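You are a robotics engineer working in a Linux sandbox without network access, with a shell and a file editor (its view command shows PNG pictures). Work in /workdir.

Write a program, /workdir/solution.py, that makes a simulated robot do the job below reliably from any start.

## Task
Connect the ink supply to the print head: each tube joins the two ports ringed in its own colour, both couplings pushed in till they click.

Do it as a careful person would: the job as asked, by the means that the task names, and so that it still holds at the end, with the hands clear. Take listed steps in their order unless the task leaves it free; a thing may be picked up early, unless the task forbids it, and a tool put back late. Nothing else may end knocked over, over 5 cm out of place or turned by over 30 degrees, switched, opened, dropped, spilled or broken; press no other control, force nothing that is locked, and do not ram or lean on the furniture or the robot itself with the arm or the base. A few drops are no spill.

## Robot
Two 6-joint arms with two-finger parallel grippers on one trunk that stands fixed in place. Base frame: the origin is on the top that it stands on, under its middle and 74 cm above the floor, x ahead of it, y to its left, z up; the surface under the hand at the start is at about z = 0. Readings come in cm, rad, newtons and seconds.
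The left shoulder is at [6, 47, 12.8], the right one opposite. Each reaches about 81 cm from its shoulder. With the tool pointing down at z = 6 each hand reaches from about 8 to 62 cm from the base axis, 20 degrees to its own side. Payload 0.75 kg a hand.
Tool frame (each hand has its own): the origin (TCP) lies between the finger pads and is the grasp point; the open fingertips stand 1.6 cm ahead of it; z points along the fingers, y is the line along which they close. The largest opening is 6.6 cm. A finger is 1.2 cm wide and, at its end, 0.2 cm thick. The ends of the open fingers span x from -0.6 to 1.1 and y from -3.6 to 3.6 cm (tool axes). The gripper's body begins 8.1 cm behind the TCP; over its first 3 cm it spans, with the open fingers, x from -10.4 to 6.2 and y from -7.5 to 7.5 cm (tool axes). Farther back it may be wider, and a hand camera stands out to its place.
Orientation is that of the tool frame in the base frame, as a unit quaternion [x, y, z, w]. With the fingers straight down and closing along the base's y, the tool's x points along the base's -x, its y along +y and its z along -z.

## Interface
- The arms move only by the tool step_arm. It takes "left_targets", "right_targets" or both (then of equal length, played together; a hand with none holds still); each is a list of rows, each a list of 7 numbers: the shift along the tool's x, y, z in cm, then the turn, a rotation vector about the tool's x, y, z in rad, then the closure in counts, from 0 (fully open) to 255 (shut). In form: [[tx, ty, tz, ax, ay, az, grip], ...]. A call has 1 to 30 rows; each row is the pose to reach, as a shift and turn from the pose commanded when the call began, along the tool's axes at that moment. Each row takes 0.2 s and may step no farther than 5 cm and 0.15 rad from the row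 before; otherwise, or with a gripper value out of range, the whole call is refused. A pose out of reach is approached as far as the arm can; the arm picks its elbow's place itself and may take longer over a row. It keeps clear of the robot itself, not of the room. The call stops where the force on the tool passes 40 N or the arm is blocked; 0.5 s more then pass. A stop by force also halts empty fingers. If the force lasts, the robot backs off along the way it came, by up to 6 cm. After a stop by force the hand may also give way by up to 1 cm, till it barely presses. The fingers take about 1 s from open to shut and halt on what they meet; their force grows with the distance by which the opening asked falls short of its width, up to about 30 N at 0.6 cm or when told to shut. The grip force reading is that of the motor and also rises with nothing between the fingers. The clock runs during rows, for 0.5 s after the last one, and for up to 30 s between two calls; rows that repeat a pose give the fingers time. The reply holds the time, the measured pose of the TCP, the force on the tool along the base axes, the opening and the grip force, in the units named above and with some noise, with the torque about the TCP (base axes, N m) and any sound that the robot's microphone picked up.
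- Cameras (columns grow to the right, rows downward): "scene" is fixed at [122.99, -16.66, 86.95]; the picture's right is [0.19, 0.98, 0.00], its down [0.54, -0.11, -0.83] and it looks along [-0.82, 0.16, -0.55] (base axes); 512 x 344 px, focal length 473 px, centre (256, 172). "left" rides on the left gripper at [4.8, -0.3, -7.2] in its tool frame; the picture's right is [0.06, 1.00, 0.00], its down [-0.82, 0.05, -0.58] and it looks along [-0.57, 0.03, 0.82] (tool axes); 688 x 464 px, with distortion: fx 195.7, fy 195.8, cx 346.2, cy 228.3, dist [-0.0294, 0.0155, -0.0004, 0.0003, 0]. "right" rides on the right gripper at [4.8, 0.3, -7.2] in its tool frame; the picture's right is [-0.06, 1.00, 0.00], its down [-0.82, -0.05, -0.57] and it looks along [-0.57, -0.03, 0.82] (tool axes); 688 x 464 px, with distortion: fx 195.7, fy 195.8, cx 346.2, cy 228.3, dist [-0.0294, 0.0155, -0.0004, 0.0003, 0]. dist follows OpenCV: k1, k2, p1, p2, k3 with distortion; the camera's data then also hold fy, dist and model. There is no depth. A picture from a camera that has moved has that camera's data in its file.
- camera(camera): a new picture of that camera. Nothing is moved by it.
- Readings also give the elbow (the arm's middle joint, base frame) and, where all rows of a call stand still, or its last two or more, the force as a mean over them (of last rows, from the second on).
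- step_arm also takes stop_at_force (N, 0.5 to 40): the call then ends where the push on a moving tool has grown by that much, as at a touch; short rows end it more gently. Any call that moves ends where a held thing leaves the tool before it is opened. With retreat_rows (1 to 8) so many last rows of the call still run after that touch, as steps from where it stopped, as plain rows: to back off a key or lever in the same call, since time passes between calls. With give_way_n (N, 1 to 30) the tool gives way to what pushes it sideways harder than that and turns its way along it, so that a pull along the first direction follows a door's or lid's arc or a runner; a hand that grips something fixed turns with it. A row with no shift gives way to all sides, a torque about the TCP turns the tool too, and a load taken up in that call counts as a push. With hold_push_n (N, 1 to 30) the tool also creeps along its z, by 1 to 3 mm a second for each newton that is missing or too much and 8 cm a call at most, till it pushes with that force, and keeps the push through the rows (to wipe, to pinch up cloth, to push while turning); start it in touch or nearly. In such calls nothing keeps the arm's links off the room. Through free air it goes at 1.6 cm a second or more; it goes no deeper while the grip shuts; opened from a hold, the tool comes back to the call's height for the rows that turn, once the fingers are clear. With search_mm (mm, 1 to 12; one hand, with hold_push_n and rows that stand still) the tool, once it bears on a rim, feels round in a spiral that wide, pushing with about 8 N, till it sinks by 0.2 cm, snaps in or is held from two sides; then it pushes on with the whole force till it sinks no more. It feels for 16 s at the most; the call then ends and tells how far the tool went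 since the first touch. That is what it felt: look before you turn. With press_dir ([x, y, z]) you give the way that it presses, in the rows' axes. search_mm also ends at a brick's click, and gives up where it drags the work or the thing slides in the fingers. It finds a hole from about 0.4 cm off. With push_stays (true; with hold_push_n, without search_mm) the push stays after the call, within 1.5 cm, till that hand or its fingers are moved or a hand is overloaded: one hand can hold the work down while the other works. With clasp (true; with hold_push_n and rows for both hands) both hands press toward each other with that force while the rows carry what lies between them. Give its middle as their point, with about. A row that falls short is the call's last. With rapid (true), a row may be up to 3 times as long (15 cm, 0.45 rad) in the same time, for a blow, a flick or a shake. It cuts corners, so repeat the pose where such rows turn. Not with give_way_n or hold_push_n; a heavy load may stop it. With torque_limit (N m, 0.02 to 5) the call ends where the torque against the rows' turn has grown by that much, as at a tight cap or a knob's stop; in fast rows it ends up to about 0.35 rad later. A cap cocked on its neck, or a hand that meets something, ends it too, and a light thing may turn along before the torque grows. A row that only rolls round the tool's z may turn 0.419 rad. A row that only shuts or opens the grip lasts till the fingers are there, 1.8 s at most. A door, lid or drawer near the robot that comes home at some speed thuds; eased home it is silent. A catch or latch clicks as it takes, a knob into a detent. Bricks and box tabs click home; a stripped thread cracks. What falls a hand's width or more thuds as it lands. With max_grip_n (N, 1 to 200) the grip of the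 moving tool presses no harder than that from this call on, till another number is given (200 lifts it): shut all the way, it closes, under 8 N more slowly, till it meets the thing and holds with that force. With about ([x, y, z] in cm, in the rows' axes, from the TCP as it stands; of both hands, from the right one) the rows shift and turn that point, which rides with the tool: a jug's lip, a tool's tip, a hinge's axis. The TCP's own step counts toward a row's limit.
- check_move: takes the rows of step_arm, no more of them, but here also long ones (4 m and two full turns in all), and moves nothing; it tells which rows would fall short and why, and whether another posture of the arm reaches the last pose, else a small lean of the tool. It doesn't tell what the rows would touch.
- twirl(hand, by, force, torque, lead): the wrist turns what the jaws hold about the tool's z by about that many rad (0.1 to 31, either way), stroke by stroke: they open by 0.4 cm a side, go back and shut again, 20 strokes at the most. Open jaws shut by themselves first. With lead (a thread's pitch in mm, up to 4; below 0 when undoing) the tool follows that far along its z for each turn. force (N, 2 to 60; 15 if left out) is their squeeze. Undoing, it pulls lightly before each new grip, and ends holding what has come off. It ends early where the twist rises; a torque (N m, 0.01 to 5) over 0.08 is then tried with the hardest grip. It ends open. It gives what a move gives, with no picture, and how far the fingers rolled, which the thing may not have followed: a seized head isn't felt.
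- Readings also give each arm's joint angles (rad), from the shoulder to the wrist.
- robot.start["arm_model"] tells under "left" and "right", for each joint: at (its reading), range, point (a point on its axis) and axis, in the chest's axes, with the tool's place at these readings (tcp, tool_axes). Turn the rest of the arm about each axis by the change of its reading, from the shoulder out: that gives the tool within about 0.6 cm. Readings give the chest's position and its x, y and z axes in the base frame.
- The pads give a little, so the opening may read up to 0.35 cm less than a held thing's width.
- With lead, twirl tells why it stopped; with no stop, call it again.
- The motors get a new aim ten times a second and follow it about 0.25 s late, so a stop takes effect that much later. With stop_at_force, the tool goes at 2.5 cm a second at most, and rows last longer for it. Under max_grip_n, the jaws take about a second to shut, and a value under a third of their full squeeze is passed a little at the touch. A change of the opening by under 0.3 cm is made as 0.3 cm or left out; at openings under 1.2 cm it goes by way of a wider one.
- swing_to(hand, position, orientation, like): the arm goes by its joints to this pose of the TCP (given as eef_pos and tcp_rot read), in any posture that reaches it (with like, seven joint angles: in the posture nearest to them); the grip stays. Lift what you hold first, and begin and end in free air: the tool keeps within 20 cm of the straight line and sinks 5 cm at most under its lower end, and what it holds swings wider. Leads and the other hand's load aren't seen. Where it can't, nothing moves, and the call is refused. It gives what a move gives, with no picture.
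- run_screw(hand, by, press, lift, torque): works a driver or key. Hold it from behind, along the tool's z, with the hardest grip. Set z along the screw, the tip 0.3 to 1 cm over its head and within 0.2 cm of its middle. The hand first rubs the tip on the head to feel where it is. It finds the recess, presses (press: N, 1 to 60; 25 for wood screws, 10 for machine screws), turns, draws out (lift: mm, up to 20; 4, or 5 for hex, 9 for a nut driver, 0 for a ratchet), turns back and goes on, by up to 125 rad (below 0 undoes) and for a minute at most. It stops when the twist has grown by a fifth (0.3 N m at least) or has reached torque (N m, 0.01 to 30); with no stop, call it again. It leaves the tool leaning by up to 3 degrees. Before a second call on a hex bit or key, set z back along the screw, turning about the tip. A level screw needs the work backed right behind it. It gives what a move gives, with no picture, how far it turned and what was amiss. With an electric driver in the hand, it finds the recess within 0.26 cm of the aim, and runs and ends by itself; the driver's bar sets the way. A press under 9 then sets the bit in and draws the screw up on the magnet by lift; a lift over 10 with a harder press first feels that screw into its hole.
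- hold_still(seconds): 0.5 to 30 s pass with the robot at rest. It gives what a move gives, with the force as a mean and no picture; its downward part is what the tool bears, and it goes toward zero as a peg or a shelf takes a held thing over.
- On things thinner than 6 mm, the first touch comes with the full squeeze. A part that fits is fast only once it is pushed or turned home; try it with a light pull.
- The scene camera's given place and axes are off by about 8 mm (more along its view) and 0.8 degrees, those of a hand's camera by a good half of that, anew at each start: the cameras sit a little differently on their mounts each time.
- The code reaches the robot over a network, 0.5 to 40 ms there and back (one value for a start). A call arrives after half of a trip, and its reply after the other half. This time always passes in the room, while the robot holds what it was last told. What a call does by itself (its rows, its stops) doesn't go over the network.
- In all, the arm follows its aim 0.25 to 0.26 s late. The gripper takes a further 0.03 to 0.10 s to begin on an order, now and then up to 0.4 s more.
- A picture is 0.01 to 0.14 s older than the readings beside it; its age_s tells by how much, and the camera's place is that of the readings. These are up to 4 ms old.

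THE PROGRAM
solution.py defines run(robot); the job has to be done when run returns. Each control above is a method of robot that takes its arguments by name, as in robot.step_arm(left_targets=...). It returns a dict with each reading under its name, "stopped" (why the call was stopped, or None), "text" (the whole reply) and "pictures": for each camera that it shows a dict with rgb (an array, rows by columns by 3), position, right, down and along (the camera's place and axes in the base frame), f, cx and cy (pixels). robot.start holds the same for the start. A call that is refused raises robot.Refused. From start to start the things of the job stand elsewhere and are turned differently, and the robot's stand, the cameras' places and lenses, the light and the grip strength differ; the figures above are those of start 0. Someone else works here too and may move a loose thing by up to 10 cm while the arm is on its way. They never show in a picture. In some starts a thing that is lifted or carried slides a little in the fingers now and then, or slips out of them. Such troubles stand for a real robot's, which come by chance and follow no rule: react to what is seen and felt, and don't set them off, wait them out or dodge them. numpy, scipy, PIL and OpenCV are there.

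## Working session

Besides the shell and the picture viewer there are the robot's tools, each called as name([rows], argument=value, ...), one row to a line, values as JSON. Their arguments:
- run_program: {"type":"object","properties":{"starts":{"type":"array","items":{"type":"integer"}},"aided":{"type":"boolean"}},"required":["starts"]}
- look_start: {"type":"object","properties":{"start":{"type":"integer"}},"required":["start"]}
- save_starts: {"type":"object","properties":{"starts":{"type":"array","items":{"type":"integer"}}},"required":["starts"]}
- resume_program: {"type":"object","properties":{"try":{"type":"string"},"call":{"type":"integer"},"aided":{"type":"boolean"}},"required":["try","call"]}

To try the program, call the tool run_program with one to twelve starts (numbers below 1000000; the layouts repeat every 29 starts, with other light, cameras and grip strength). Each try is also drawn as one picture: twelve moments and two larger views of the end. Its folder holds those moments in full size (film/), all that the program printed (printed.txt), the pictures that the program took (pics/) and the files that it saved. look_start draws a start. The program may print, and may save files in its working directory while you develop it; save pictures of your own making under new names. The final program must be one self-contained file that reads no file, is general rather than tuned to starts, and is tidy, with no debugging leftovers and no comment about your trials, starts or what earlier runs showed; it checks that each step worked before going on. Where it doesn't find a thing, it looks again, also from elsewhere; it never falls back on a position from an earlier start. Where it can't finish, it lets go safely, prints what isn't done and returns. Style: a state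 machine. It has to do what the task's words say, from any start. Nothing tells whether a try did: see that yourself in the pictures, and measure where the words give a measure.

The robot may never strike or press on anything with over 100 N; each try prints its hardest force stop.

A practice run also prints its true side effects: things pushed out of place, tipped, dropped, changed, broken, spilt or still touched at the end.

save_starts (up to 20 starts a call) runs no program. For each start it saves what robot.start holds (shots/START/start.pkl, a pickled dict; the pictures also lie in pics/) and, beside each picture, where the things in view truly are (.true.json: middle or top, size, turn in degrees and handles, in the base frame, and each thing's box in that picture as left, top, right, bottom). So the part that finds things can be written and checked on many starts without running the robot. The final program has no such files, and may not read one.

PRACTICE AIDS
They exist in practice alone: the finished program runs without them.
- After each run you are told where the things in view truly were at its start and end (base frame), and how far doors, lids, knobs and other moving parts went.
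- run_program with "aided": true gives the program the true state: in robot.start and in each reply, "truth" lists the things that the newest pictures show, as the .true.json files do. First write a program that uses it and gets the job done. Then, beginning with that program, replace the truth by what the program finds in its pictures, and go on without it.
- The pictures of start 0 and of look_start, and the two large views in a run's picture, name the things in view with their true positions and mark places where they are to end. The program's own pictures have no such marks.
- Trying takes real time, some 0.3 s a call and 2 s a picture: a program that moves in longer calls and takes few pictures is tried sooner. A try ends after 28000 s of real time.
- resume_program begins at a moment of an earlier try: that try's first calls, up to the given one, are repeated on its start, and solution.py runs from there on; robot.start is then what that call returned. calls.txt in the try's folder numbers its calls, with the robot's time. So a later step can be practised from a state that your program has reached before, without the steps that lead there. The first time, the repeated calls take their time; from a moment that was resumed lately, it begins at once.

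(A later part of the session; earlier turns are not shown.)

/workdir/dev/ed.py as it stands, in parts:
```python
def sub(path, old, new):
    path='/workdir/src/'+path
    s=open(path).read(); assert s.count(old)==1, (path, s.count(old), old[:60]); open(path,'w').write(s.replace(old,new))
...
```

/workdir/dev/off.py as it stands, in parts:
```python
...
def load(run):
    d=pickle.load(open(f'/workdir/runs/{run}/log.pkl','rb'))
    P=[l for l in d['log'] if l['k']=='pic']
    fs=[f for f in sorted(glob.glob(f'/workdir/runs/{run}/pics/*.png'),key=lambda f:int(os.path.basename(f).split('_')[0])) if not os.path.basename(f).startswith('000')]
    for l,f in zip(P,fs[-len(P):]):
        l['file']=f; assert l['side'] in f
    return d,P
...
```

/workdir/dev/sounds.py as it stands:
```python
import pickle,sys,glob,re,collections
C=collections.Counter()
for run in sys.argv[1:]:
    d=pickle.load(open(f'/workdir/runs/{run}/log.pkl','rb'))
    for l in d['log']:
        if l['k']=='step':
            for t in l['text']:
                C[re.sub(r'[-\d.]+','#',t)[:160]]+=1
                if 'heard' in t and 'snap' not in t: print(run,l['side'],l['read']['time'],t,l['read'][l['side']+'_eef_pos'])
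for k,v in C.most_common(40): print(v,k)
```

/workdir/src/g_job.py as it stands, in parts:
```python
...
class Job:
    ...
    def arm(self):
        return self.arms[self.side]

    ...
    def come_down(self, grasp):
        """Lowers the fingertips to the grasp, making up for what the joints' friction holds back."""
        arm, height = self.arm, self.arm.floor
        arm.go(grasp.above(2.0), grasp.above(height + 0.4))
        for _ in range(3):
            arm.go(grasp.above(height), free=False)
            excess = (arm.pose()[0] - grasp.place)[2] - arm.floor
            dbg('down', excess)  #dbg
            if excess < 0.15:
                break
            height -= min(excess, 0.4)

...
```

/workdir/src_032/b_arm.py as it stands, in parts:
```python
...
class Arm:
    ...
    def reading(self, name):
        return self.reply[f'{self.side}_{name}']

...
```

run_program(starts=[6018,6004,6005,6008,6011,6015,6023,6027,6012,6019,6013,6001])

```text
start 6018: the program ran to its end; ended at 707 s after 547 calls; force stops 0; side effects: none; picture: runs/033_start6018/film.png
truly, at the start (base frame, cm): yellow ink tube middle [42.3, 12.7, 0.3]; yellow coupling middle [43.7, -13.6, 0.7], turned -177.0 degrees; yellow coupling middle [41.0, 38.9, 0.7], turned 3.0 degrees; black ink tube middle [38.8, 0.3, 0.3]; black coupling middle [38.4, -26.0, 0.7], turned 179.0 degrees; black coupling middle [39.3, 26.5, 0.7], turned -1.0 degrees; green ink tube middle [34.1, 5.1, 0.3]; green coupling middle [34.6, -21.2, 0.7], turned -179.0 degrees; green coupling middle [33.7, 31.3, 0.7], turned -178.0 degrees; pink ink tube middle [22.1, 3.6, 0.5]; pink coupling middle [16.9, -21.9, 0.7], turned 177.0 degrees; pink coupling middle [24.7, 29.0, 0.7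], turned 14.0 degrees; white ink tube middle [21.8, 10.4, 0.4]; white coupling middle [24.7, -15.6, 0.7], turned 180.0 degrees; white coupling middle [21.6, 36.1, 0.7], turned -15.0 degrees; blue ink tube middle [21.6, -2.8, 0.3]
truly, at the end (base frame, cm): yellow ink tube middle [26.5, 5.3, 3.0]; yellow coupling middle [17.2, -14.3, 4.0], turned 90.0 degrees; yellow coupling middle [17.2, 24.5, 4.0], turned 90.0 degrees; black ink tube middle [25.8, -9.6, 2.9]; black coupling middle [17.2, -27.7, 4.0], turned -112.0 degrees; black coupling middle [17.2, 9.3, 4.0], turned 95.0 degrees; green ink tube middle [29.6, 7.9, 1.8]; green coupling middle [17.2, -5.3, 4.0], turned 88.0 degrees; green coupling middle [17.2, 20.7, 4.0], turned -88.0 degrees; pink ink tube middle [28.1, -5.8, 1.7]; pink coupling middle [17.2, -18.8, 4.0], turned -90.0 degrees; pink coupling middle [17.2, 5.5, 4.0], turned 92.0 degrees; white ink tube middle [29.4, 3.2, 1.6]; white coupling middle [17.3, -9.8, 4.0], turned 94.0 degrees; white coupling middle [17.2, 13.1, 4.0], turned 91.0 degrees; blue ink tube middle [25.4, -3.3, 1.7]
calls 547 sim 707.0 real 1127 cpu 16

start 6004: the program ran to its end; ended at 721 s after 563 calls; force stops 1, the hardest at 45 N; side effects: none; picture: runs/033_start6004/film.png
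truly, at the start (base frame, cm): yellow ink tube middle [42.8, 3.1, 0.3]; yellow coupling middle [43.6, -23.2, 0.7], turned -178.0 degrees; yellow coupling middle [42.1, 29.4, 0.7], turned 2.0 degrees; black ink tube middle [39.9, -4.7, 0.3]; black coupling middle [40.4, -31.0, 0.7], turned -179.0 degrees; black coupling middle [39.5, 21.6, 0.7], turned 1.0 degrees; green ink tube middle [32.8, 10.1, 0.3]; green coupling middle [33.1, -16.1, 0.7], turned -179.0 degrees; green coupling middle [32.5, 36.4, 0.7], turned -178.0 degrees; pink ink tube middle [25.6, -5.5, 0.4]; pink coupling middle [31.5, -30.3, 0.7], turned -3.0 degrees; pink coupling middle [17.1, 19.1, 0.7], turned -171.0 degrees; white ink tube middle [28.8, 3.2, 0.5]; white coupling middle [24.1, -20.7, 0.7], turned 140.0 degrees; white coupling middle [19.1, 25.7, 0.7], turned 45.0 degrees; blue ink tube middle [22.8, 6.4, 0.3]
truly, at the end (base frame, cm): yellow ink tube middle [26.6, 5.1, 2.9]; yellow coupling middle [17.2, -14.3, 4.0], turned 95.0 degrees; yellow coupling middle [17.2, 24.5, 4.0], turned 101.0 degrees; black ink tube middle [27.2, -9.3, 2.6]; black coupling middle [17.2, -27.8, 4.0], turned -109.0 degrees; black coupling middle [17.2, 9.3, 4.0], turned 90.0 degrees; green ink tube middle [29.5, 7.0, 1.8]; green coupling middle [17.2, -5.3, 4.0], turned 95.0 degrees; green coupling middle [17.2, 20.7, 4.0], turned -87.0 degrees; pink ink tube middle [29.6, -6.2, 1.8]; pink coupling middle [17.2, -18.8, 4.0], turned -91.0 degrees; pink coupling middle [17.2, 5.5, 4.0], turned -90.0 degrees; white ink tube middle [29.8, 1.2, 1.7]; white coupling middle [17.2, -9.8, 4.0], turned 91.0 degrees; white coupling middle [17.2, 13.1, 4.0], turned -86.0 degrees; blue ink tube middle [25.4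, -3.2, 1.7]
calls 563 sim 721.0 real 1104 cpu 15

start 6005: the program ran to its end; ended at 761 s after 573 calls; force stops 0; side effects: none; picture: runs/033_start6005/film.png
truly, at the start (base frame, cm): yellow ink tube middle [37.3, 11.7, 0.3]; yellow coupling middle [46.9, -12.6, 0.7], turned 26.0 degrees; yellow coupling middle [32.4, 37.0, 0.7], turned 178.0 degrees; black ink tube middle [39.7, 5.8, 0.4]; black coupling middle [37.6, -20.2, 0.7], turned 180.0 degrees; black coupling middle [39.3, 31.8, 0.7], turned 13.0 degrees; green ink tube middle [37.6, 2.1, 0.3]; green coupling middle [41.2, -22.7, 0.7], turned 167.0 degrees; green coupling middle [33.7, 26.9, 0.7], turned 47.0 degrees; pink ink tube middle [25.2, -7.9, 0.4]; pink coupling middle [30.2, -33.6, 0.7], turned 8.0 degrees; pink coupling middle [17.5, 17.1, 0.7], turned -158.0 degrees; white ink tube middle [25.4, 9.9, 0.4]; white coupling middle [23.9, -16.1, 0.7], turned 152.0 degrees; white coupling middle [24.0, 36.2, 0.7], turned 3.0 degrees; blue ink tube middle [21.4, 0.5, 0.3]
truly, at the end (base frame, cm): yellow ink tube middle [26.8, 5.1, 2.7]; yellow coupling middle [17.2, -14.2, 4.0], turned 90.0 degrees; yellow coupling middle [17.2, 24.5, 4.0], turned 89.0 degrees; black ink tube middle [27.2, -9.2, 2.3]; black coupling middle [17.2, -27.8, 4.0], turned 91.0 degrees; black coupling middle [17.2, 9.3, 4.0], turned 89.0 degrees; green ink tube middle [28.1, 6.1, 2.1]; green coupling middle [17.2, -5.3, 4.0], turned 91.0 degrees; green coupling middle [17.2, 20.7, 4.0], turned -80.0 degrees; pink ink tube middle [29.7, -6.4, 1.5]; pink coupling middle [17.2, -18.8, 4.0], turned 91.0 degrees; pink coupling middle [17.2, 5.5, 4.0], turned 85.0 degrees; white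 ink tube middle [29.8, 1.8, 1.5]; white coupling middle [17.2, -9.8, 4.0], turned -100.0 degrees; white coupling middle [17.2, 13.1, 4.0], turned 86.0 degrees; blue ink tube middle [25.5, -3.2, 1.7]
calls 573 sim 761.0 real 1285 cpu 16

start 6008: the program ran to its end; ended at 734 s after 562 calls; force stops 0; side effects: none; picture: runs/033_start6008/film.png
truly, at the start (base frame, cm): yellow ink tube middle [40.2, 4.8, 0.3]; yellow coupling middle [42.0, -21.4, 0.7], turned -175.0 degrees; yellow coupling middle [38.6, 31.0, 0.7], turned 2.0 degrees; black ink tube middle [37.5, -4.5, 0.4]; black coupling middle [34.5, -30.6, 0.7], turned -5.0 degrees; black coupling middle [40.4, 21.6, 0.7], turned 128.0 degrees; green ink tube middle [33.2, 5.0, 0.3]; green coupling middle [33.9, -21.2, 0.7], turned -177.0 degrees; green coupling middle [36.1, 30.9, 0.7], turned 165.0 degrees; pink ink tube middle [37.6, -2.5, 0.4]; pink coupling middle [41.8, -28.4, 0.7], turned 5.0 degrees; pink coupling middle [35.3, 23.5, 0.7], turned 176.0 degrees; white ink tube middle [30.1, 16.8, 0.3]; white coupling middle [31.9, -9.2, 0.7], turned 14.0 degrees; white coupling middle [31.8, 42.9, 0.7], turned -5.0 degrees; blue ink tube middle [26.5, 7.8, 0.3]
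truly, at the end (base frame, cm): yellow ink tube middle [26.6, 5.0, 2.8]; yellow coupling middle [17.2, -14.3, 4.0], turned 113.0 degrees; yellow coupling middle [17.2, 24.5, 4.0], turned 90.0 degrees; black ink tube middle [27.2, -9.4, 2.5]; black coupling middle [17.2, -27.7, 4.0], turned 101.0 degrees; black coupling middle [17.3, 9.3, 4.0], turned 93.0 degrees; green ink tube middle [29.5, 7.3, 1.8]; green coupling middle [17.2, -5.3, 4.0], turned 92.0 degrees; green coupling middle [17.2, 20.7, 4.0], turned -87.0 degrees; pink ink tube middle [29.8, -5.9, 1.9]; pink coupling middle [17.2, -18.8, 4.0], turned 89.0 degrees; pink coupling middle [17.2, 5.5, 4.0], turned 90.0 degrees; white ink tube middle [29.9, 1.7, 1.6]; white coupling middle [17.2, -9.8, 4.0], turned -128.0 degrees; white coupling middle [17.2, 13.1, 4.0], turned 89.0 degrees; blue ink tube middle [25.4, -3.2, 1.6]
calls 562 sim 733.7 real 1171 cpu 15

start 6011: the program ran to its end; ended at 772 s after 600 calls; force stops 0; side effects: none; picture: runs/033_start6011/film.png
truly, at the start (base frame, cm): yellow ink tube middle [41.9, 5.9, 0.3]; yellow coupling middle [41.6, -20.4, 0.7], turned 180.0 degrees; yellow coupling middle [42.1, 32.2, 0.7], turned 0.0 degrees; black ink tube middle [33.9, -5.7, 0.4]; black coupling middle [30.4, -31.3, 0.7], turned -176.0 degrees; black coupling middle [40.6, 19.6, 0.7], turned -11.0 degrees; green ink tube middle [33.8, 14.6, 0.4]; green coupling middle [30.5, -11.3, 0.7], turned 165.0 degrees; green coupling middle [35.1, 40.8, 0.7], turned -3.0 degrees; pink ink tube middle [33.7, 0.3, 0.3]; pink coupling middle [37.7, -25.6, 0.7], turned 2.0 degrees; pink coupling middle [30.2, 26.2, 0.7], turned -175.0 degrees; white ink tube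 middle [27.1, 10.9, 0.3]; white coupling middle [29.1, -15.3, 0.7], turned -4.0 degrees; white coupling middle [25.1, 37.1, 0.7], turned 4.0 degrees; blue ink tube middle [22.6, 3.6, 0.3]
truly, at the end (base frame, cm): yellow ink tube middle [26.6, 10.2, 2.9]; yellow coupling middle [17.2, -9.2, 4.1], turned 86.0 degrees; yellow coupling middle [17.2, 29.5, 4.0], turned 21.0 degrees; black ink tube middle [27.2, -4.2, 2.3]; black coupling middle [17.2, -22.7, 4.0], turned 92.0 degrees; black coupling middle [17.2, 14.3, 4.0], turned 89.0 degrees; green ink tube middle [29.5, 12.6, 1.7]; green coupling middle [17.2, -0.2, 4.0], turned -90.0 degrees; green coupling middle [17.2, 25.7, 4.0], turned -88.0 degrees; pink ink tube middle [29.7, -1.9, 1.8]; pink coupling middle [17.2, -13.7, 4.0], turned 94.0 degrees; pink coupling middle [17.2, 10.5, 4.0], turned -89.0 degrees; white ink tube middle [29.7, 6.1, 1.6]; white coupling middle [17.2, -4.8, 4.0], turned -168.0 degrees; white coupling middle [17.2, 18.1, 4.0], turned 89.0 degrees; blue ink tube middle [25.3, 1.8, 1.7]
calls 600 sim 772.0 real 1197 cpu 17

start 6015: the program ran to its end; ended at 774 s after 578 calls; force stops 0; side effects: none; picture: runs/033_start6015/film.png
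truly, at the start (base frame, cm): yellow ink tube middle [41.7, 7.9, 0.3]; yellow coupling middle [42.8, -18.4, 0.7], turned -177.0 degrees; yellow coupling middle [40.6, 34.2, 0.7], turned 2.0 degrees; black ink tube middle [41.0, -2.4, 0.3]; black coupling middle [42.5, -28.6, 0.7], turned -177.0 degrees; black coupling middle [39.7, 23.8, 0.7], turned -174.0 degrees; green ink tube middle [24.5, 10.5, 0.3]; green coupling middle [18.6, -15.0, 0.8], turned -9.0 degrees; green coupling middle [27.9, 36.5, 0.7], turned 172.0 degrees; pink ink tube middle [34.9, -6.1, 0.3]; pink coupling middle [37.0, -32.3, 0.7], turned 5.0 degrees; pink coupling middle [32.7, 20.1, 0.7], turned -175.0 degrees; white ink tube middle [19.8, 4.7, 0.3]; white coupling middle [17.2, -20.9, 0.7], turned 157.0 degrees; white coupling middle [18.2, 30.9, 0.7], turned 5.0 degrees; blue ink tube middle [23.6, -6.3, 0.4]
truly, at the end (base frame, cm): yellow ink tube middle [26.5, 5.0, 2.9]; yellow coupling middle [17.2, -14.3, 4.1], turned 81.0 degrees; yellow coupling middle [17.2, 24.5, 4.0], turned -74.0 degrees; black ink tube middle [27.2, -9.3, 2.7]; black coupling middle [17.2, -27.7, 4.0], turned 44.0 degrees; black coupling middle [17.2, 9.3, 4.0], turned 89.0 degrees; green ink tube middle [27.3, 4.7, 1.6]; green coupling middle [17.2, -5.3, 4.0], turned 90.0 degrees; green coupling middle [17.2, 20.7, 4.0], turned 91.0 degrees; pink ink tube middle [29.7, -6.3, 1.8]; pink coupling middle [17.2, -18.8, 4.0], turned 15.0 degrees; pink coupling middle [17.2, 5.5, 4.0], turned -94.0 degrees; white ink tube middle [29.2, 0.7, 1.7]; white coupling middle [17.2, -9.8, 4.0], turned -91.0 degrees; white coupling middle [17.2, 13.1, 4.0], turned -89.0 degrees; blue ink tube middle [25.7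, -2.8, 1.7]
calls 578 sim 773.9 real 1149 cpu 16

start 6023: the program ran to its end; ended at 772 s after 573 calls; force stops 0; side effects: none; picture: runs/033_start6023/film.png
truly, at the start (base frame, cm): yellow ink tube middle [42.6, 1.5, 0.3]; yellow coupling middle [42.7, -24.8, 0.7], turned -180.0 degrees; yellow coupling middle [42.5, 27.8, 0.7], turned 0.0 degrees; black ink tube middle [38.6, -8.7, 0.3]; black coupling middle [37.9, -34.9, 0.7], turned 179.0 degrees; black coupling middle [39.4, 17.6, 0.7], turned -2.0 degrees; green ink tube middle [26.8, 7.8, 0.4]; green coupling middle [17.6, -16.8, 0.7], turned 160.0 degrees; green coupling middle [37.8, 31.4, 0.7], turned 131.0 degrees; pink ink tube middle [30.7, -9.4, 0.3]; pink coupling middle [28.3, -35.4, 0.7], turned -4.0 degrees; pink coupling middle [37.4, 15.7, 0.7], turned 153.0 degrees; white ink tube middle [30.4, 13.3, 0.3]; white coupling middle [27.1, -12.8, 0.7], turned 175.0 degrees; white coupling middle [33.7, 39.3, 0.7], turned -8.0 degrees; blue ink tube middle [21.0, -5.3, 0.4]
truly, at the end (base frame, cm): yellow ink tube middle [26.6, 5.1, 2.7]; yellow coupling middle [17.2, -14.3, 4.0], turned 92.0 degrees; yellow coupling middle [17.3, 24.5, 3.9], turned 75.0 degrees; black ink tube middle [27.2, -9.3, 2.5]; black coupling middle [17.2, -27.8, 4.0], turned 101.0 degrees; black coupling middle [17.2, 9.3, 4.0], turned 91.0 degrees; green ink tube middle [27.7, 4.0, 1.7]; green coupling middle [17.2, -5.3, 4.0], turned -91.0 degrees; green coupling middle [17.2, 20.7, 4.0], turned -90.0 degrees; pink ink tube middle [29.7, -6.2, 1.7]; pink coupling middle [17.2, -18.7, 4.0], turned -111.0 degrees; pink coupling middle [17.2, 5.5, 4.0], turned 93.0 degrees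; white ink tube middle [29.9, 1.7, 1.6]; white coupling middle [17.2, -9.8, 4.0], turned 101.0 degrees; white coupling middle [17.2, 13.1, 4.0], turned -89.0 degrees; blue ink tube middle [25.3, -2.6, 1.7]
calls 573 sim 772.3 real 1193 cpu 15

start 6027: the program ran to its end; ended at 770 s after 587 calls; force stops 0; side effects: none; picture: runs/033_start6027/film.png
truly, at the start (base frame, cm): yellow ink tube middle [41.5, 13.0, 0.3]; yellow coupling middle [43.1, -13.2, 0.7], turned -176.0 degrees; yellow coupling middle [39.9, 39.2, 0.7], turned 3.0 degrees; black ink tube middle [37.5, -7.9, 0.3]; black coupling middle [36.2, -34.2, 0.7], turned 179.0 degrees; black coupling middle [38.9, 18.3, 0.7], turned -3.0 degrees; green ink tube middle [36.4, 0.8, 0.3]; green coupling middle [38.1, -25.3, 0.8], turned 105.0 degrees; green coupling middle [36.0, 27.1, 0.7], turned -1.0 degrees; pink ink tube middle [30.4, -1.9, 0.3]; pink coupling middle [30.3, -28.2, 0.7], turned 0.0 degrees; pink coupling middle [30.4, 24.4, 0.7], turned 180.0 degrees; white ink tube middle [27.2, 0.2, 0.3]; white coupling middle [27.2, -26.1, 0.7], turned -167.0 degrees; white coupling middle [27.1, 26.4, 0.7], turned 0.0 degrees; blue ink tube middle [19.7, -8.4, 0.3]
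truly, at the end (base frame, cm): yellow ink tube middle [26.5, 5.0, 2.6]; yellow coupling middle [17.2, -14.2, 4.0], turned -77.0 degrees; yellow coupling middle [17.2, 24.5, 4.0], turned 91.0 degrees; black ink tube middle [26.7, -8.0, 2.4]; black coupling middle [17.2, -27.7, 4.0], turned -91.0 degrees; black coupling middle [17.2, 9.3, 4.0], turned -90.0 degrees; green ink tube middle [27.3, 3.5, 2.1]; green coupling middle [17.2, -5.3, 4.0], turned -124.0 degrees; green coupling middle [17.2, 20.7, 4.0], turned 89.0 degrees; pink ink tube middle [29.7, -6.4, 1.6]; pink coupling middle [17.2, -18.8, 4.0], turned 92.0 degrees; pink coupling middle [17.2, 5.5, 4.0], turned 30.0 degrees; white ink tube middle [29.8, 1.2, 1.5]; white coupling middle [17.2, -9.8, 4.0], turned -92.0 degrees; white coupling middle [17.2, 13.1, 4.0], turned 88.0 degrees; blue ink tube middle [25.2, -3.2, 1.8]
calls 587 sim 769.7 real 1266 cpu 16

start 6012: the program ran to its end; ended at 633 s after 496 calls; force stops 0; side effects: none; picture: runs/033_start6012/film.png
truly, at the start (base frame, cm): yellow ink tube middle [38.7, 10.9, 0.3]; yellow coupling middle [42.1, -14.7, 0.7], turned 174.0 degrees; yellow coupling middle [35.7, 36.4, 0.7], turned -9.0 degrees; black ink tube middle [38.1, -4.7, 0.4]; black coupling middle [38.8, -30.8, 0.7], turned -178.0 degrees; black coupling middle [43.6, 20.1, 0.7], turned 93.0 degrees; green ink tube middle [24.4, 11.1, 0.4]; green coupling middle [18.0, -13.8, 0.7], turned 153.0 degrees; green coupling middle [24.1, 37.1, 0.7], turned 6.0 degrees; pink ink tube middle [33.4, -5.8, 0.3]; pink coupling middle [34.4, -32.1, 0.7], turned 2.0 degrees; pink coupling middle [32.2, 20.5, 0.7], turned -177.0 degrees; white ink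 tube middle [29.3, 6.4, 0.3]; white coupling middle [29.8, -19.8, 0.7], turned -166.0 degrees; white coupling middle [28.9, 32.7, 0.7], turned 1.0 degrees; blue ink tube middle [22.6, 1.3, 0.3]
truly, at the end (base frame, cm): yellow ink tube middle [26.5, 5.0, 2.9]; yellow coupling middle [17.2, -14.2, 4.0], turned -92.0 degrees; yellow coupling middle [17.2, 24.5, 4.0], turned 89.0 degrees; black ink tube middle [27.2, -8.9, 2.5]; black coupling middle [17.2, -27.8, 4.0], turned 89.0 degrees; black coupling middle [17.3, 9.3, 3.9], turned 86.0 degrees; green ink tube middle [29.5, 7.3, 1.6]; green coupling middle [17.2, -5.3, 4.0], turned 91.0 degrees; green coupling middle [17.2, 20.7, 4.0], turned -41.0 degrees; pink ink tube middle [29.7, -6.2, 1.7]; pink coupling middle [17.2, -18.8, 4.0], turned 94.0 degrees; pink coupling middle [17.2, 5.5, 4.0], turned -74.0 degrees; white ink tube middle [29.9, 1.6, 1.7]; white coupling middle [17.2, -9.8, 4.0], turned -118.0 degrees; white coupling middle [17.2, 13.1, 4.0], turned 68.0 degrees; blue ink tube middle [25.4, -3.3, 1.7]
calls 496 sim 633.0 real 1018 cpu 13

start 6019: the program ran to its end; ended at 861 s after 667 calls; force stops 0; side effects: none; picture: runs/033_start6019/film.png
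truly, at the start (base frame, cm): yellow ink tube middle [40.3, 8.0, 0.3]; yellow coupling middle [43.1, -18.1, 0.7], turned -174.0 degrees; yellow coupling middle [37.7, 34.2, 0.7], turned 6.0 degrees; black ink tube middle [37.1, -9.1, 0.3]; black coupling middle [36.4, -35.3, 0.7], turned 178.0 degrees; black coupling middle [38.0, 17.2, 0.7], turned -2.0 degrees; green ink tube middle [33.7, 3.9, 0.3]; green coupling middle [35.7, -22.3, 0.7], turned -21.0 degrees; green coupling middle [31.7, 30.1, 0.7], turned -175.0 degrees; pink ink tube middle [23.5, -12.2, 0.3]; pink coupling middle [24.5, -38.5, 0.7], turned 2.0 degrees; pink coupling middle [22.3, 14.0, 0.7], turned -177.0 degrees; white ink tube middle [27.2, 16.5, 0.3]; white coupling middle [26.6, -9.7, 0.7], turned -38.0 degrees; white coupling middle [27.8, 42.8, 0.7], turned -2.0 degrees; blue ink tube middle [23.5, 10.2, 0.3]
truly, at the end (base frame, cm): yellow ink tube middle [26.6, 5.0, 3.0]; yellow coupling middle [17.2, -14.3, 4.0], turned 103.0 degrees; yellow coupling middle [17.2, 24.5, 4.0], turned 91.0 degrees; black ink tube middle [27.2, -9.1, 2.5]; black coupling middle [17.2, -27.8, 4.0], turned 90.0 degrees; black coupling middle [17.2, 9.3, 4.0], turned -80.0 degrees; green ink tube middle [29.6, 7.4, 1.9]; green coupling middle [17.2, -5.3, 4.0], turned 93.0 degrees; green coupling middle [17.2, 20.7, 4.0], turned 89.0 degrees; pink ink tube middle [29.5, -5.5, 1.5]; pink coupling middle [17.3, -18.7, 3.9], turned 94.0 degrees; pink coupling middle [17.2, 5.5, 4.0], turned -83.0 degrees; white ink tube middle [29.9, 1.4, 1.9]; white coupling middle [17.2, -9.8, 4.0], turned 92.0 degrees; white coupling middle [17.2, 13.1, 4.0], turned 91.0 degrees; blue ink tube middle [25.9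, -3.1, 2.4]
calls 667 sim 861.1 real 1431 cpu 18

start 6013: the program ran to its end; ended at 696 s after 529 calls; force stops 0; side effects: none; picture: runs/033_start6013/film.png
truly, at the start (base frame, cm): yellow ink tube middle [41.0, 13.3, 0.3]; yellow coupling middle [43.4, -12.9, 0.7], turned -174.0 degrees; yellow coupling middle [38.6, 39.5, 0.7], turned 6.0 degrees; black ink tube middle [31.2, -9.9, 0.4]; black coupling middle [30.6, -35.2, 0.7], turned 169.0 degrees; black coupling middle [20.6, 12.4, 0.7], turned 53.0 degrees; green ink tube middle [32.3, 8.6, 0.4]; green coupling middle [38.8, -16.2, 0.7], turned -159.0 degrees; green coupling middle [30.1, 34.6, 0.7], turned 10.0 degrees; pink ink tube middle [36.4, -1.5, 0.3]; pink coupling middle [36.2, -27.8, 0.7], turned -178.0 degrees; pink coupling middle [37.9, 24.6, 0.7], turned -3.0 degrees; white ink tube middle [27.0, 4.2, 0.5]; white coupling middle [17.3, -19.9, 0.7], turned 139.0 degrees; white coupling middle [34.8, 29.2, 0.7], turned -9.0 degrees; blue ink tube middle [22.4, -5.1, 0.3]
truly, at the end (base frame, cm): yellow ink tube middle [26.7, 5.4, 2.7]; yellow coupling middle [17.2, -14.2, 4.1], turned 78.0 degrees; yellow coupling middle [17.2, 24.5, 4.0], turned 79.0 degrees; black ink tube middle [27.1, -9.2, 1.9]; black coupling middle [17.2, -27.7, 4.0], turned 97.0 degrees; black coupling middle [17.2, 9.3, 4.0], turned 89.0 degrees; green ink tube middle [28.3, 5.5, 1.9]; green coupling middle [17.2, -5.3, 4.0], turned -91.0 degrees; green coupling middle [17.2, 20.7, 4.0], turned -90.0 degrees; pink ink tube middle [29.8, -6.9, 1.8]; pink coupling middle [17.2, -18.8, 4.0], turned -98.0 degrees; pink coupling middle [17.2, 5.5, 4.0], turned 90.0 degrees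; white ink tube middle [29.8, 1.4, 1.6]; white coupling middle [17.2, -9.8, 4.0], turned 93.0 degrees; white coupling middle [17.2, 13.1, 4.0], turned 90.0 degrees; blue ink tube middle [25.5, -3.2, 1.7]
calls 529 sim 696.3 real 1177 cpu 15

start 6001: the program ran to its end; ended at 870 s after 677 calls; force stops 0; side effects: none; picture: runs/033_start6001/film.png
truly, at the start (base frame, cm): yellow ink tube middle [44.5, 3.8, 0.3]; yellow coupling middle [44.5, -22.5, 0.7], turned -180.0 degrees; yellow coupling middle [44.6, 30.0, 0.7], turned 0.0 degrees; black ink tube middle [32.6, -14.3, 0.3]; black coupling middle [28.9, -40.2, 0.7], turned -10.0 degrees; black coupling middle [40.7, 10.1, 0.7], turned 133.0 degrees; green ink tube middle [38.0, 3.7, 0.3]; green coupling middle [35.3, -22.0, 0.7], turned 161.0 degrees; green coupling middle [39.4, 29.7, 0.7], turned 168.0 degrees; pink ink tube middle [30.3, -2.5, 0.3]; pink coupling middle [29.1, -28.8, 0.7], turned -3.0 degrees; pink coupling middle [31.4, 23.7, 0.7], turned 178.0 degrees; white ink tube middle [26.0, 11.1, 0.3]; white coupling middle [18.6, -14.1, 0.7], turned -17.0 degrees; white coupling middle [32.4, 36.6, 0.7], turned -16.0 degrees; blue ink tube middle [21.8, 5.3, 0.4]
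truly, at the end (base frame, cm): yellow ink tube middle [26.5, 5.0, 3.0]; yellow coupling middle [17.2, -14.3, 4.0], turned 89.0 degrees; yellow coupling middle [17.2, 24.5, 4.0], turned 90.0 degrees; black ink tube middle [27.1, -8.7, 2.1]; black coupling middle [17.2, -27.7, 4.0], turned 89.0 degrees; black coupling middle [17.2, 9.3, 4.0], turned -90.0 degrees; green ink tube middle [29.6, 7.3, 1.8]; green coupling middle [17.2, -5.3, 4.0], turned 108.0 degrees; green coupling middle [17.2, 20.7, 4.0], turned 90.0 degrees; pink ink tube middle [29.6, -6.5, 1.5]; pink coupling middle [17.2, -18.8, 4.0], turned -94.0 degrees; pink coupling middle [17.2, 5.5, 4.0], turned -86.0 degrees; white ink tube middle [27.8, 2.3, 1.8]; white coupling middle [17.2, -9.8, 4.0], turned 85.0 degrees; white coupling middle [17.2, 13.1, 4.0], turned 90.0 degrees; blue ink tube middle [25.9, -3.1, 1.8]
calls 677 sim 869.5 real 1348 cpu 16
```

```bash
cd /workdir; grep -l "Not done" runs/033_*/printed.txt; python3 dev/sounds.py $(ls runs | grep ^033_) | cut -c1-160; python3 - <<'E'
import pickle,glob
for f in sorted(glob.glob('/workdir/runs/033_*/log.pkl')):
    d=pickle.load(open(f,'rb')); prev=None
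    for l in d['log']:
        if l['k']=='step':
            if any('left the tool' in t or 'thud' in t or 'limit' in t or 'blocked' in t for t in l['text']):
                print(f.split('/')[3], l['side'], l['read']['time'], prev['read'][l['side']+'_eef_pos'], l['read'][l['side']+'_eef_pos'], l['read'][l['side']+'_opening'], [t[:90] for t in l['text'] if 'stopped in' in t or 'thud' in t])
            prev=l
E
python3 dev/notes.py 033_start6004 | grep -n "!" | cut -c1-300; grep -h "pick.*>tug" <(for r in $(ls runs | grep ^033_); do python3 dev/notes.py $r; done) | cut -c1-160
```

```text
216 stops so far: #, the hardest at # N
144 heard: snap
113 stopped in row # (right hand): the force on the tool changed by as much as was asked; the commanded pose now lies on the row's line, as far along as the too
110 stopped in row # (left hand): the force on the tool changed by as much as was asked; the commanded pose now lies on the row's line, as far along as the tool
1 stopped in row # (right hand): the force on the tool passed its limit at # N (the readings are from after the stop); the commanded pose is now the measured on
033_start6004 right 382.3 [39.2, -29.55, 2.89] [39.33, -29.46, 3.06] 1.8 ['stopped in row 1 (right hand): the force on the tool passed its limit at 45 N (the reading']
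[333 434] L-black 28,14,h112 >pick >tug at 31,9,h117 to 29,8,h125/3.3 took(-0.05,0.17)
[351 458] L-black 29,8,h123 >pick took(0.34,1.23) >shift >tug at 31,5,h126 to 29,14,h119/4.8 took(-0.06,0.21)
[375 489] L-black 29,14,h112 >pick >tug at 32,8,h108 to 30,8,h112/3.1 took(-0.05,0.24)
[236 309] R-blue 28,-15,h260 >pick c0.28 >shift >tug at 29,-11,h261 c0.25 to 23,-20,h-109/0.4 took(-0.02,0.25)
[530 681] R-yellow 40,-9,h282 >pick >tug at 38,-5,h279 to 33,-11,h-101/3.5 took(0.96,0.00)
[159 212] R-blue 28,-26,h284 >pick c0.48 >shift c0.48 >tug at 27,-17,h270 to 33,-21,h-73/0.9 took(-0.03,0.34)
[332 441] R-green 38,-25,h267 >pick c0.45 >shift c0.41 >tug at 37,-14,h261 to 32,-27,h-105/0.2 took(0.03,0.32)
[371 490] R-green 37,-27,h270 >pick c0.17 >shift >tug at 37,-23,h270 c0.16 to 31,-27,h-108/0.2 took(0.00,0.26)
```

```bash
cd /workdir && awk -F'[][ ]' '$3>=365 && $3<=400' runs/033_start6004/notes.txt | cut -c1-200; python3 - <<'E'
import pickle,numpy as np
np.set_printoptions(precision=3,suppress=True,linewidth=200)
d=pickle.load(open('/workdir/runs/033_start6004/log.pkl','rb'))
for l in d['log']:
    if l['k']=='step' and 374<l['read']['time']<390:
        s=l['side'];r=l['read']
        print(r['time'], r[s+'_eef_pos'], r[s+'_opening'], r[s+'_contact_force'], l['q'], (r['stopped'] or '')[:70])
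E
python3 dev/notes.py 033_start6008 420 560 | cut -c1-200;  python3 dev/notes.py 033_start6011 660 760 | cut -c1-200
```

```text
[282 366] STATE find right white
[286 370] found [ 38.81 -30.52   5.06]
[286 370] STATE pick right white
[288 374] close [ 38.65 -30.42   5.07] [-0.16  0.09  0.01] 0.33
[288 374] STATE shift right white
[290 377] close [ 38.49 -30.24   5.06] [-0.16  0.18 -0.01] 0.31
[290 377] style [0. 0.] False
[290 377] spot [ 32.83 -31.    -1.58] 0.79
[292 379] down 0.83
[293 380] down 0.84
[294 382] down 0.86
[296 383] took 1.02 0.00 25.60 [0.96 0.16 1.35]
[298 386] STATE find right white
[302 392] found [ 38.85 -30.51   5.06]
[302 392] STATE pick right white
[304 397] close [ 38.65 -30.32   5.07] [-0.21  0.19  0.01] 0.18
[304 397] STATE shift right white
[306 399] close [ 38.57 -30.25   5.06] [-0.08  0.07 -0.01] 0.15
[306 399] style [0. 0.] False
[306 399] spot [ 32.43 -32.    -1.61] 0.82
374.4 [38.02, -29.28, 6.93] 6.59 [2.0, 1.0, 3.3] [ 0.773  0.29   1.843 -0.528  1.301 -0.998] 
376.8 [38.44, -29.76, 7.63] 6.59 [-0.2, 1.1, 3.9] [ 0.478  0.134  1.927  0.022  1.062 -1.517] 
378.2 [38.48, -29.66, 2.86] 2.2 [0.0, -1.7, 14.9] [ 0.48   0.213  2.003  0.024  0.891 -1.495] 
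379.3 [38.61, -29.64, 2.85] 2.16 [-8.8, -5.2, 21.8] [ 0.478  0.214  2.002  0.027  0.885 -1.495] 
380.4 [39.05, -29.59, 2.87] 2.2 [-1.4, -3.5, 30.2] [ 0.475  0.214  2.002  0.024  0.866 -1.495] 
381.6 [39.2, -29.55, 2.89] 2.23 [-6.2, -5.0, 34.0] [ 0.475  0.213  2.003  0.023  0.855 -1.494] 
382.3 [39.33, -29.46, 3.06] 1.8 [3.3, 2.0, 0.9] [ 0.475  0.212  1.999  0.023  0.857 -1.504] stopped in row 1 (right hand): the force on the tool passed its limit 
383.2 [39.31, -29.46, 3.05] 0.0 [1.5, -0.6, 2.5] [ 0.475  0.211  1.999  0.023  0.857 -1.502] 
384.4 [39.31, -29.47, 3.04] 2.41 [1.8, 0.9, 2.1] [ 0.475  0.211  2.     0.023  0.856 -1.505] 
385.5 [39.43, -29.41, 7.87] 2.41 [1.2, 0.1, -7.1] [ 0.476  0.124  1.935  0.02   0.999 -1.504] 
===== 033_start6008 c0.19 to 28,14,h120/3.8 {down 0.12} took(0.06,1.26)
[333 434] L-black 28,14,h112 >pick >tug at 31,9,h117 to 29,8,h125/3.3 took(-0.05,0.17)
[351 458] L-black 29,8,h123 >pick took(0.34,1.23) >shift >tug at 31,5,h126 to 29,14,h119/4.8 took(-0.06,0.21)
[375 489] L-black 29,14,h112 >pick >tug at 32,8,h108 to 30,8,h112/3.1 took(-0.05,0.24)
[397 519] L-black 31,8,h113 >pick took(-0.12,1.26) sight | 6:-0.11 o0.18 14:0.84* OK
[426 556] L-pink 36,23,h95 >pick
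===== 033_start6011 12:0.91* OK
[522 670] R-yellow 40,-9,h282 >pick
[530 681] R-yellow 40,-9,h282 >pick >tug at 38,-5,h279 to 33,-11,h-101/3.5 took(0.96,0.00)
[547 703] R-yellow 40,-9,h281 >shift >tug at 39,-3,h279 to 32,-11,h-100/3.7 took(0.09,0.25)
[563 726] R-yellow 32,-12,h264 >pick took(-0.21,1.26) sight | 13:0.93*
```

```bash
cd /workdir && cp -r src src_033 && python3 - <<'E'
import sys; sys.path.insert(0,'dev')
from ed import *
g='g_job.py'
sub(g,"""            if excess < 0.15:
                break
            height -= min(excess, 0.4)""","""            bearing = arm.reading('contact_force')[2] > 9
            if excess < 0.15 or bearing:
                break
            height -= min(excess, 0.4)""")
E
python3 - <<'E'
import pickle,glob,re,numpy as np
for f in sorted(glob.glob('/workdir/runs/03[23]_*/notes.txt')):
    d=pickle.load(open(f.replace('notes.txt','log.pkl'),'rb'))
    steps=[l for l in d['log'] if l['k']=='step']
    out=[]
    for l in open(f):
        m=re.match(r'\[(\d+) (\d+)\] down ([-\d.]+)',l)
        if m and float(m.group(3))>=0.15:
            n=int(m.group(1)); pics=sum(1 for x in d['log'] if x['k']=='pic' and x['n']<n)
            s=steps[n-pics-1]; out.append('%s:%s/%.0fN'%(m.group(2),m.group(3),s['read'][s['side']+'_contact_force'][2]))
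    if out: print(f.split('/')[3],' '.join(out))
E
```

```text
032_start3026 678:0.23/1N 680:0.24/2N 681:0.18/2N
032_start5000 666:0.26/5N 767:0.53/3N 768:0.21/5N
032_start5002 148:0.18/10N 149:0.16/16N 150:0.16/22N
032_start5003 609:0.45/0N
032_start5004 232:0.29/15N 234:0.27/20N 235:0.24/25N
032_start5006 229:0.21/10N
032_start5007 146:0.27/16N 147:0.25/24N 148:0.22/34N
033_start6001 158:0.21/22N 159:0.20/32N 160:0.19/35N 814:0.33/2N 816:0.18/2N
033_start6004 174:0.20/11N 176:0.17/20N 177:0.16/24N 379:0.83/22N 380:0.84/30N 382:0.86/34N
033_start6012 153:0.15/10N
033_start6013 192:0.15/9N
033_start6015 496:0.16/4N 638:0.27/5N
033_start6018 580:0.19/5N
033_start6019 209:0.16/9N 771:0.38/2N
033_start6023 180:0.88/16N 181:0.87/19N
033_start6027 480:0.44/16N 481:0.33/24N 482:0.31/29N
```

```bash
cd /workdir && cat src/a_head.py src/c_cam.py | grep -v '#dbg$'
```

```text
"""Connect the ink supply to the print head: six tubes, twelve push-fit couplings.

Each arm serves the row of ports on its own side.  It first calibrates itself on the
coloured rings, then finds, picks up, aims and pushes home one coupling at a time.
Lengths are in cm, angles in rad, forces in N, all in the base frame.
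"""
import collections
import itertools

import cv2
import numpy as np
from scipy import ndimage

SIDES = {'left': 1, 'right': -1}
COLOURS = ('blue', 'pink', 'yellow', 'green', 'white', 'black')
UP = np.array([0.0, 0.0, 1.0])

# Sizes of the parts.  Places along a coupling count from the middle of its body.
PORT_HEIGHT = 4.0
RING_RADIUS = 1.445
BODY_RADIUS = 0.7
BODY_HALF = 1.25
STEM_END = 2.2
TUBE_RADIUS = 0.2
TUBE_LENGTH = 48.5
LATCHED_DEPTH = 0.92
LATCH_PLAY = 0.42

# The hand leans by this much toward the stem, so its camera looks straight down on it.
LEAN = np.radians(35)
OPEN = 6.6


# ---------------------------------------------------------------- geometry

def rotation(vector):
    return cv2.Rodrigues(np.asarray(vector, float))[0]


def rotation_vector(matrix):
    skew = np.array([matrix[2, 1] - matrix[1, 2], matrix[0, 2] - matrix[2, 0],
                     matrix[1, 0] - matrix[0, 1]]) / 2
    sine = np.linalg.norm(skew)
    return skew * np.arctan2(sine, (np.trace(matrix) - 1) / 2) / max(sine, 1e-12)


def quaternion_matrix(quaternion):
    vector = np.array(quaternion[:3], float)
    sine = max(np.linalg.norm(vector), 1e-12)
    return rotation(vector / sine * 2 * np.arctan2(sine, quaternion[3]))


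def squared_up(matrix):
    u, _, vt = np.linalg.svd(matrix)
    return u @ vt


def level(heading):
    return np.array([np.cos(heading), np.sin(heading), 0.0])


def wrapped(angle):
    return (angle + np.pi) % (2 * np.pi) - np.pi


def apart(a, b):
    """The distance between places or poses, as seen from above."""
    return np.linalg.norm(np.asarray(a)[..., :2] - np.asarray(b)[..., :2], axis=-1)


def hand_axes(heading, lean=LEAN, roll=0.0):
    """Tool axes with x toward the heading, the fingers leaning that way, rolled about it."""
    ahead = level(heading)
    x = ahead * np.cos(lean) + UP * np.sin(lean)
    z = ahead * np.sin(lean) - UP * np.cos(lean)
    return rotation(ahead * roll) @ np.column_stack([x, np.cross(z, x), z])


class Chain:
    """Kinematics of one arm."""

    def __init__(self, model, chest):
        self.joints = [i for i, axis in enumerate(model['axis']) if any(axis)]
        self.rest = np.array(model['at'])[self.joints]
        self.points = np.array(model['point'])[self.joints] + chest
        axes = np.array(model['axis'])[self.joints]
        self.axes = axes / np.linalg.norm(axes, axis=1, keepdims=True)
        self.limits = np.array(model['range'])[self.joints]
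        self.tcp = np.array(model['tcp']) + chest
        self.tool = squared_up(np.array(model['tool_axes']).T)

    def links(self, q):
        """The tool's place and axes, and each joint's point and axis."""
        turn, shift, points, axes = np.eye(3), np.zeros(3), [], []
        for point, axis, angle in zip(self.points, self.axes, q - self.rest):
            points.append(turn @ point + shift)
            axes.append(turn @ axis)
            turn = turn @ rotation(axis * angle)
            shift = points[-1] - turn @ point
        return turn @ self.tcp + shift, turn @ self.tool, np.array(points), np.array(axes)

    def pose(self, q):
        return self.links(q)[:2]

    def jacobian(self, q, point):
        points, axes = self.links(q)[2:]
        return np.vstack([np.cross(axes, point - points).T, axes.T])

    def solve(self, place, tool, seed):
        """Joint angles near the seed that reach the pose, or None."""
        q = np.array(seed, float)
        for _ in range(25):
            at, turn, points, axes = self.links(q)
            error = np.r_[place - at, rotation_vector(tool @ turn.T)]
            if np.abs(error).max() < 1e-4:
                return q
            jacobian = np.vstack([np.cross(axes, at - points).T, axes.T])
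            step = np.linalg.lstsq(jacobian, error, rcond=None)[0]
            q += step * min(1.0, 0.4 / np.abs(step).max())
        return None


# ---------------------------------------------------------------- pictures

class View:
    """A picture with the place and axes of the camera that took it."""

    def __init__(self, picture, place=None, axes=None, image=None):
        self.picture = picture
        self.image = picture['rgb'].astype(np.float32) if image is None else image
        self.place = np.array(picture['position'], float) if place is None else place
        self.axes = axes if axes is not None else squared_up(
            np.column_stack([picture['right'], picture['down'], picture['along']]))
        self.focal = np.array([picture['f'], picture.get('fy', picture['f'])])
        self.centre = np.array([picture['cx'], picture['cy']])
        self.dist = np.array(picture.get('dist', np.zeros(5)), float)

    def at(self, place, axes):
        return View(self.picture, place, axes, self.image)

    def nudged(self, step):
        return self.at(self.place + step[:3], rotation(step[3:]) @ self.axes)

    def _bend(self, x, y):
        k1, k2, p1, p2, k3 = self.dist
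        r2 = np.minimum(x * x + y * y, 6.0)
        gain = 1 + r2 * (k1 + r2 * (k2 + r2 * k3))
        return np.stack([x * gain + 2 * p1 * x * y + p2 * (r2 + 2 * x * x),
                         y * gain + p1 * (r2 + 2 * y * y) + 2 * p2 * x * y], -1)

    def pixels(self, points):
        local = (points - self.place) @ self.axes
        depth = np.maximum(local[..., 2], 1e-3)
        return self._bend(local[..., 0] / depth, local[..., 1] / depth) * self.focal + self.centre

    def rays(self, pixels):
        goal = (np.asarray(pixels, float) - self.centre) / self.focal
        flat = goal.copy()
        for _ in range(10):
            flat += 0.8 * (goal - self._bend(flat[..., 0], flat[..., 1]))
        return np.concatenate([flat, np.ones_like(flat[..., :1])], -1) @ self.axes.T

    def on_plane(self, pixels, point, normal):
        rays = self.rays(pixels)
        return self.place + rays * ((point - self.place) @ normal / (rays @ normal))[..., None]

    def inside(self, pixels, border=3):
        return np.all((pixels > border) & (pixels < np.array(self.image.shape[1::-1]) - border), -1)


def sample(image, pixels):
    grid = np.asarray(pixels, np.float32).reshape(-1, pixels.shape[-2], 2)
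    values = cv2.remap(image, grid, None, cv2.INTER_LINEAR, borderMode=cv2.BORDER_REPLICATE)
    return values.reshape(pixels.shape[:-1] + image.shape[2:])


def gauss_newton(residuals, guess, prior, spread, rounds=6, soft=3.0):
    """Robust least squares with a Gaussian prior; also gives the data's information matrix."""
    guess = np.array(guess, float)
    for _ in range(rounds):
        error = residuals(guess)
        steps = np.diag(1e-4 * spread)
        slopes = np.column_stack([(residuals(guess + s) - error) / s.sum() for s in steps])
        weighted = slopes.T / (1 + (error / soft) ** 2)
        information = weighted @ slopes
        guess -= np.linalg.solve(information + np.diag(spread ** -2.0),
                                 weighted @ error + (guess - prior) / spread ** 2)
    return guess, information


def table_colour(view):
    """The commonest colour of the table in the view."""
    x, y = np.meshgrid(np.arange(18, 46, 0.7), np.arange(-45, 45, 0.7))
    pixels = view.pixels(np.stack([x, y, 0 * x], -1))
    colours = sample(view.image, pixels)[view.inside(pixels)]
    r, g, b = colours.T
    tan = (r > 1.05 * g) & (g > 1.08 * b) & (b > 0.35 * r) & (r > 70)
    return np.median(colours[tan], 0) if tan.sum() > 20 else np.array([190.0, 150.0, 112.0])


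def past(value, low, high):
    return np.clip((value - low) / (high - low), 0, 1)


def hue_scores(rgb, table):
    """For each tube colour, how surely each pixel has it (0 to 1), judged against the table."""
    r, g, b = np.moveaxis(np.log((rgb + 12) / (table + 12)), -1, 0)
    red, blue = r - g, b - g
    headroom = np.minimum(np.log(267 / (table[..., 2] + 12)), 0.7).clip(0.2)
    grey = past(red, 0.14, 0.02) * past(red, -0.48, -0.34) * past(blue, 0.58, 0.44)
    pale_yellow = past(red + blue, -0.26, -0.42) * past(blue, -0.06, -0.14) * past(r, -0.05, 0.02)
    return {
        'blue': past(red, -0.36, -0.62) * past(blue, 0.14, 0.28),
        'pink': past(red, 0.20, 0.48) * past(blue, 0.20, 0.42),
        'yellow': np.maximum(past(blue, -0.26, -0.56) * past(red, -0.42, -0.26) * past(red, 0.22, 0.08),
                             pale_yellow),
        'green': past(red, -0.26, -0.52) * past(blue, 0.16, 0.02),
        'white': grey * past(b / headroom, 0.35, 0.75) * past(r, -0.12, -0.02),
        'black': grey * past(blue, -0.08, 0.04) * past((r + g) / 2, -0.32, -0.66),
    }
```

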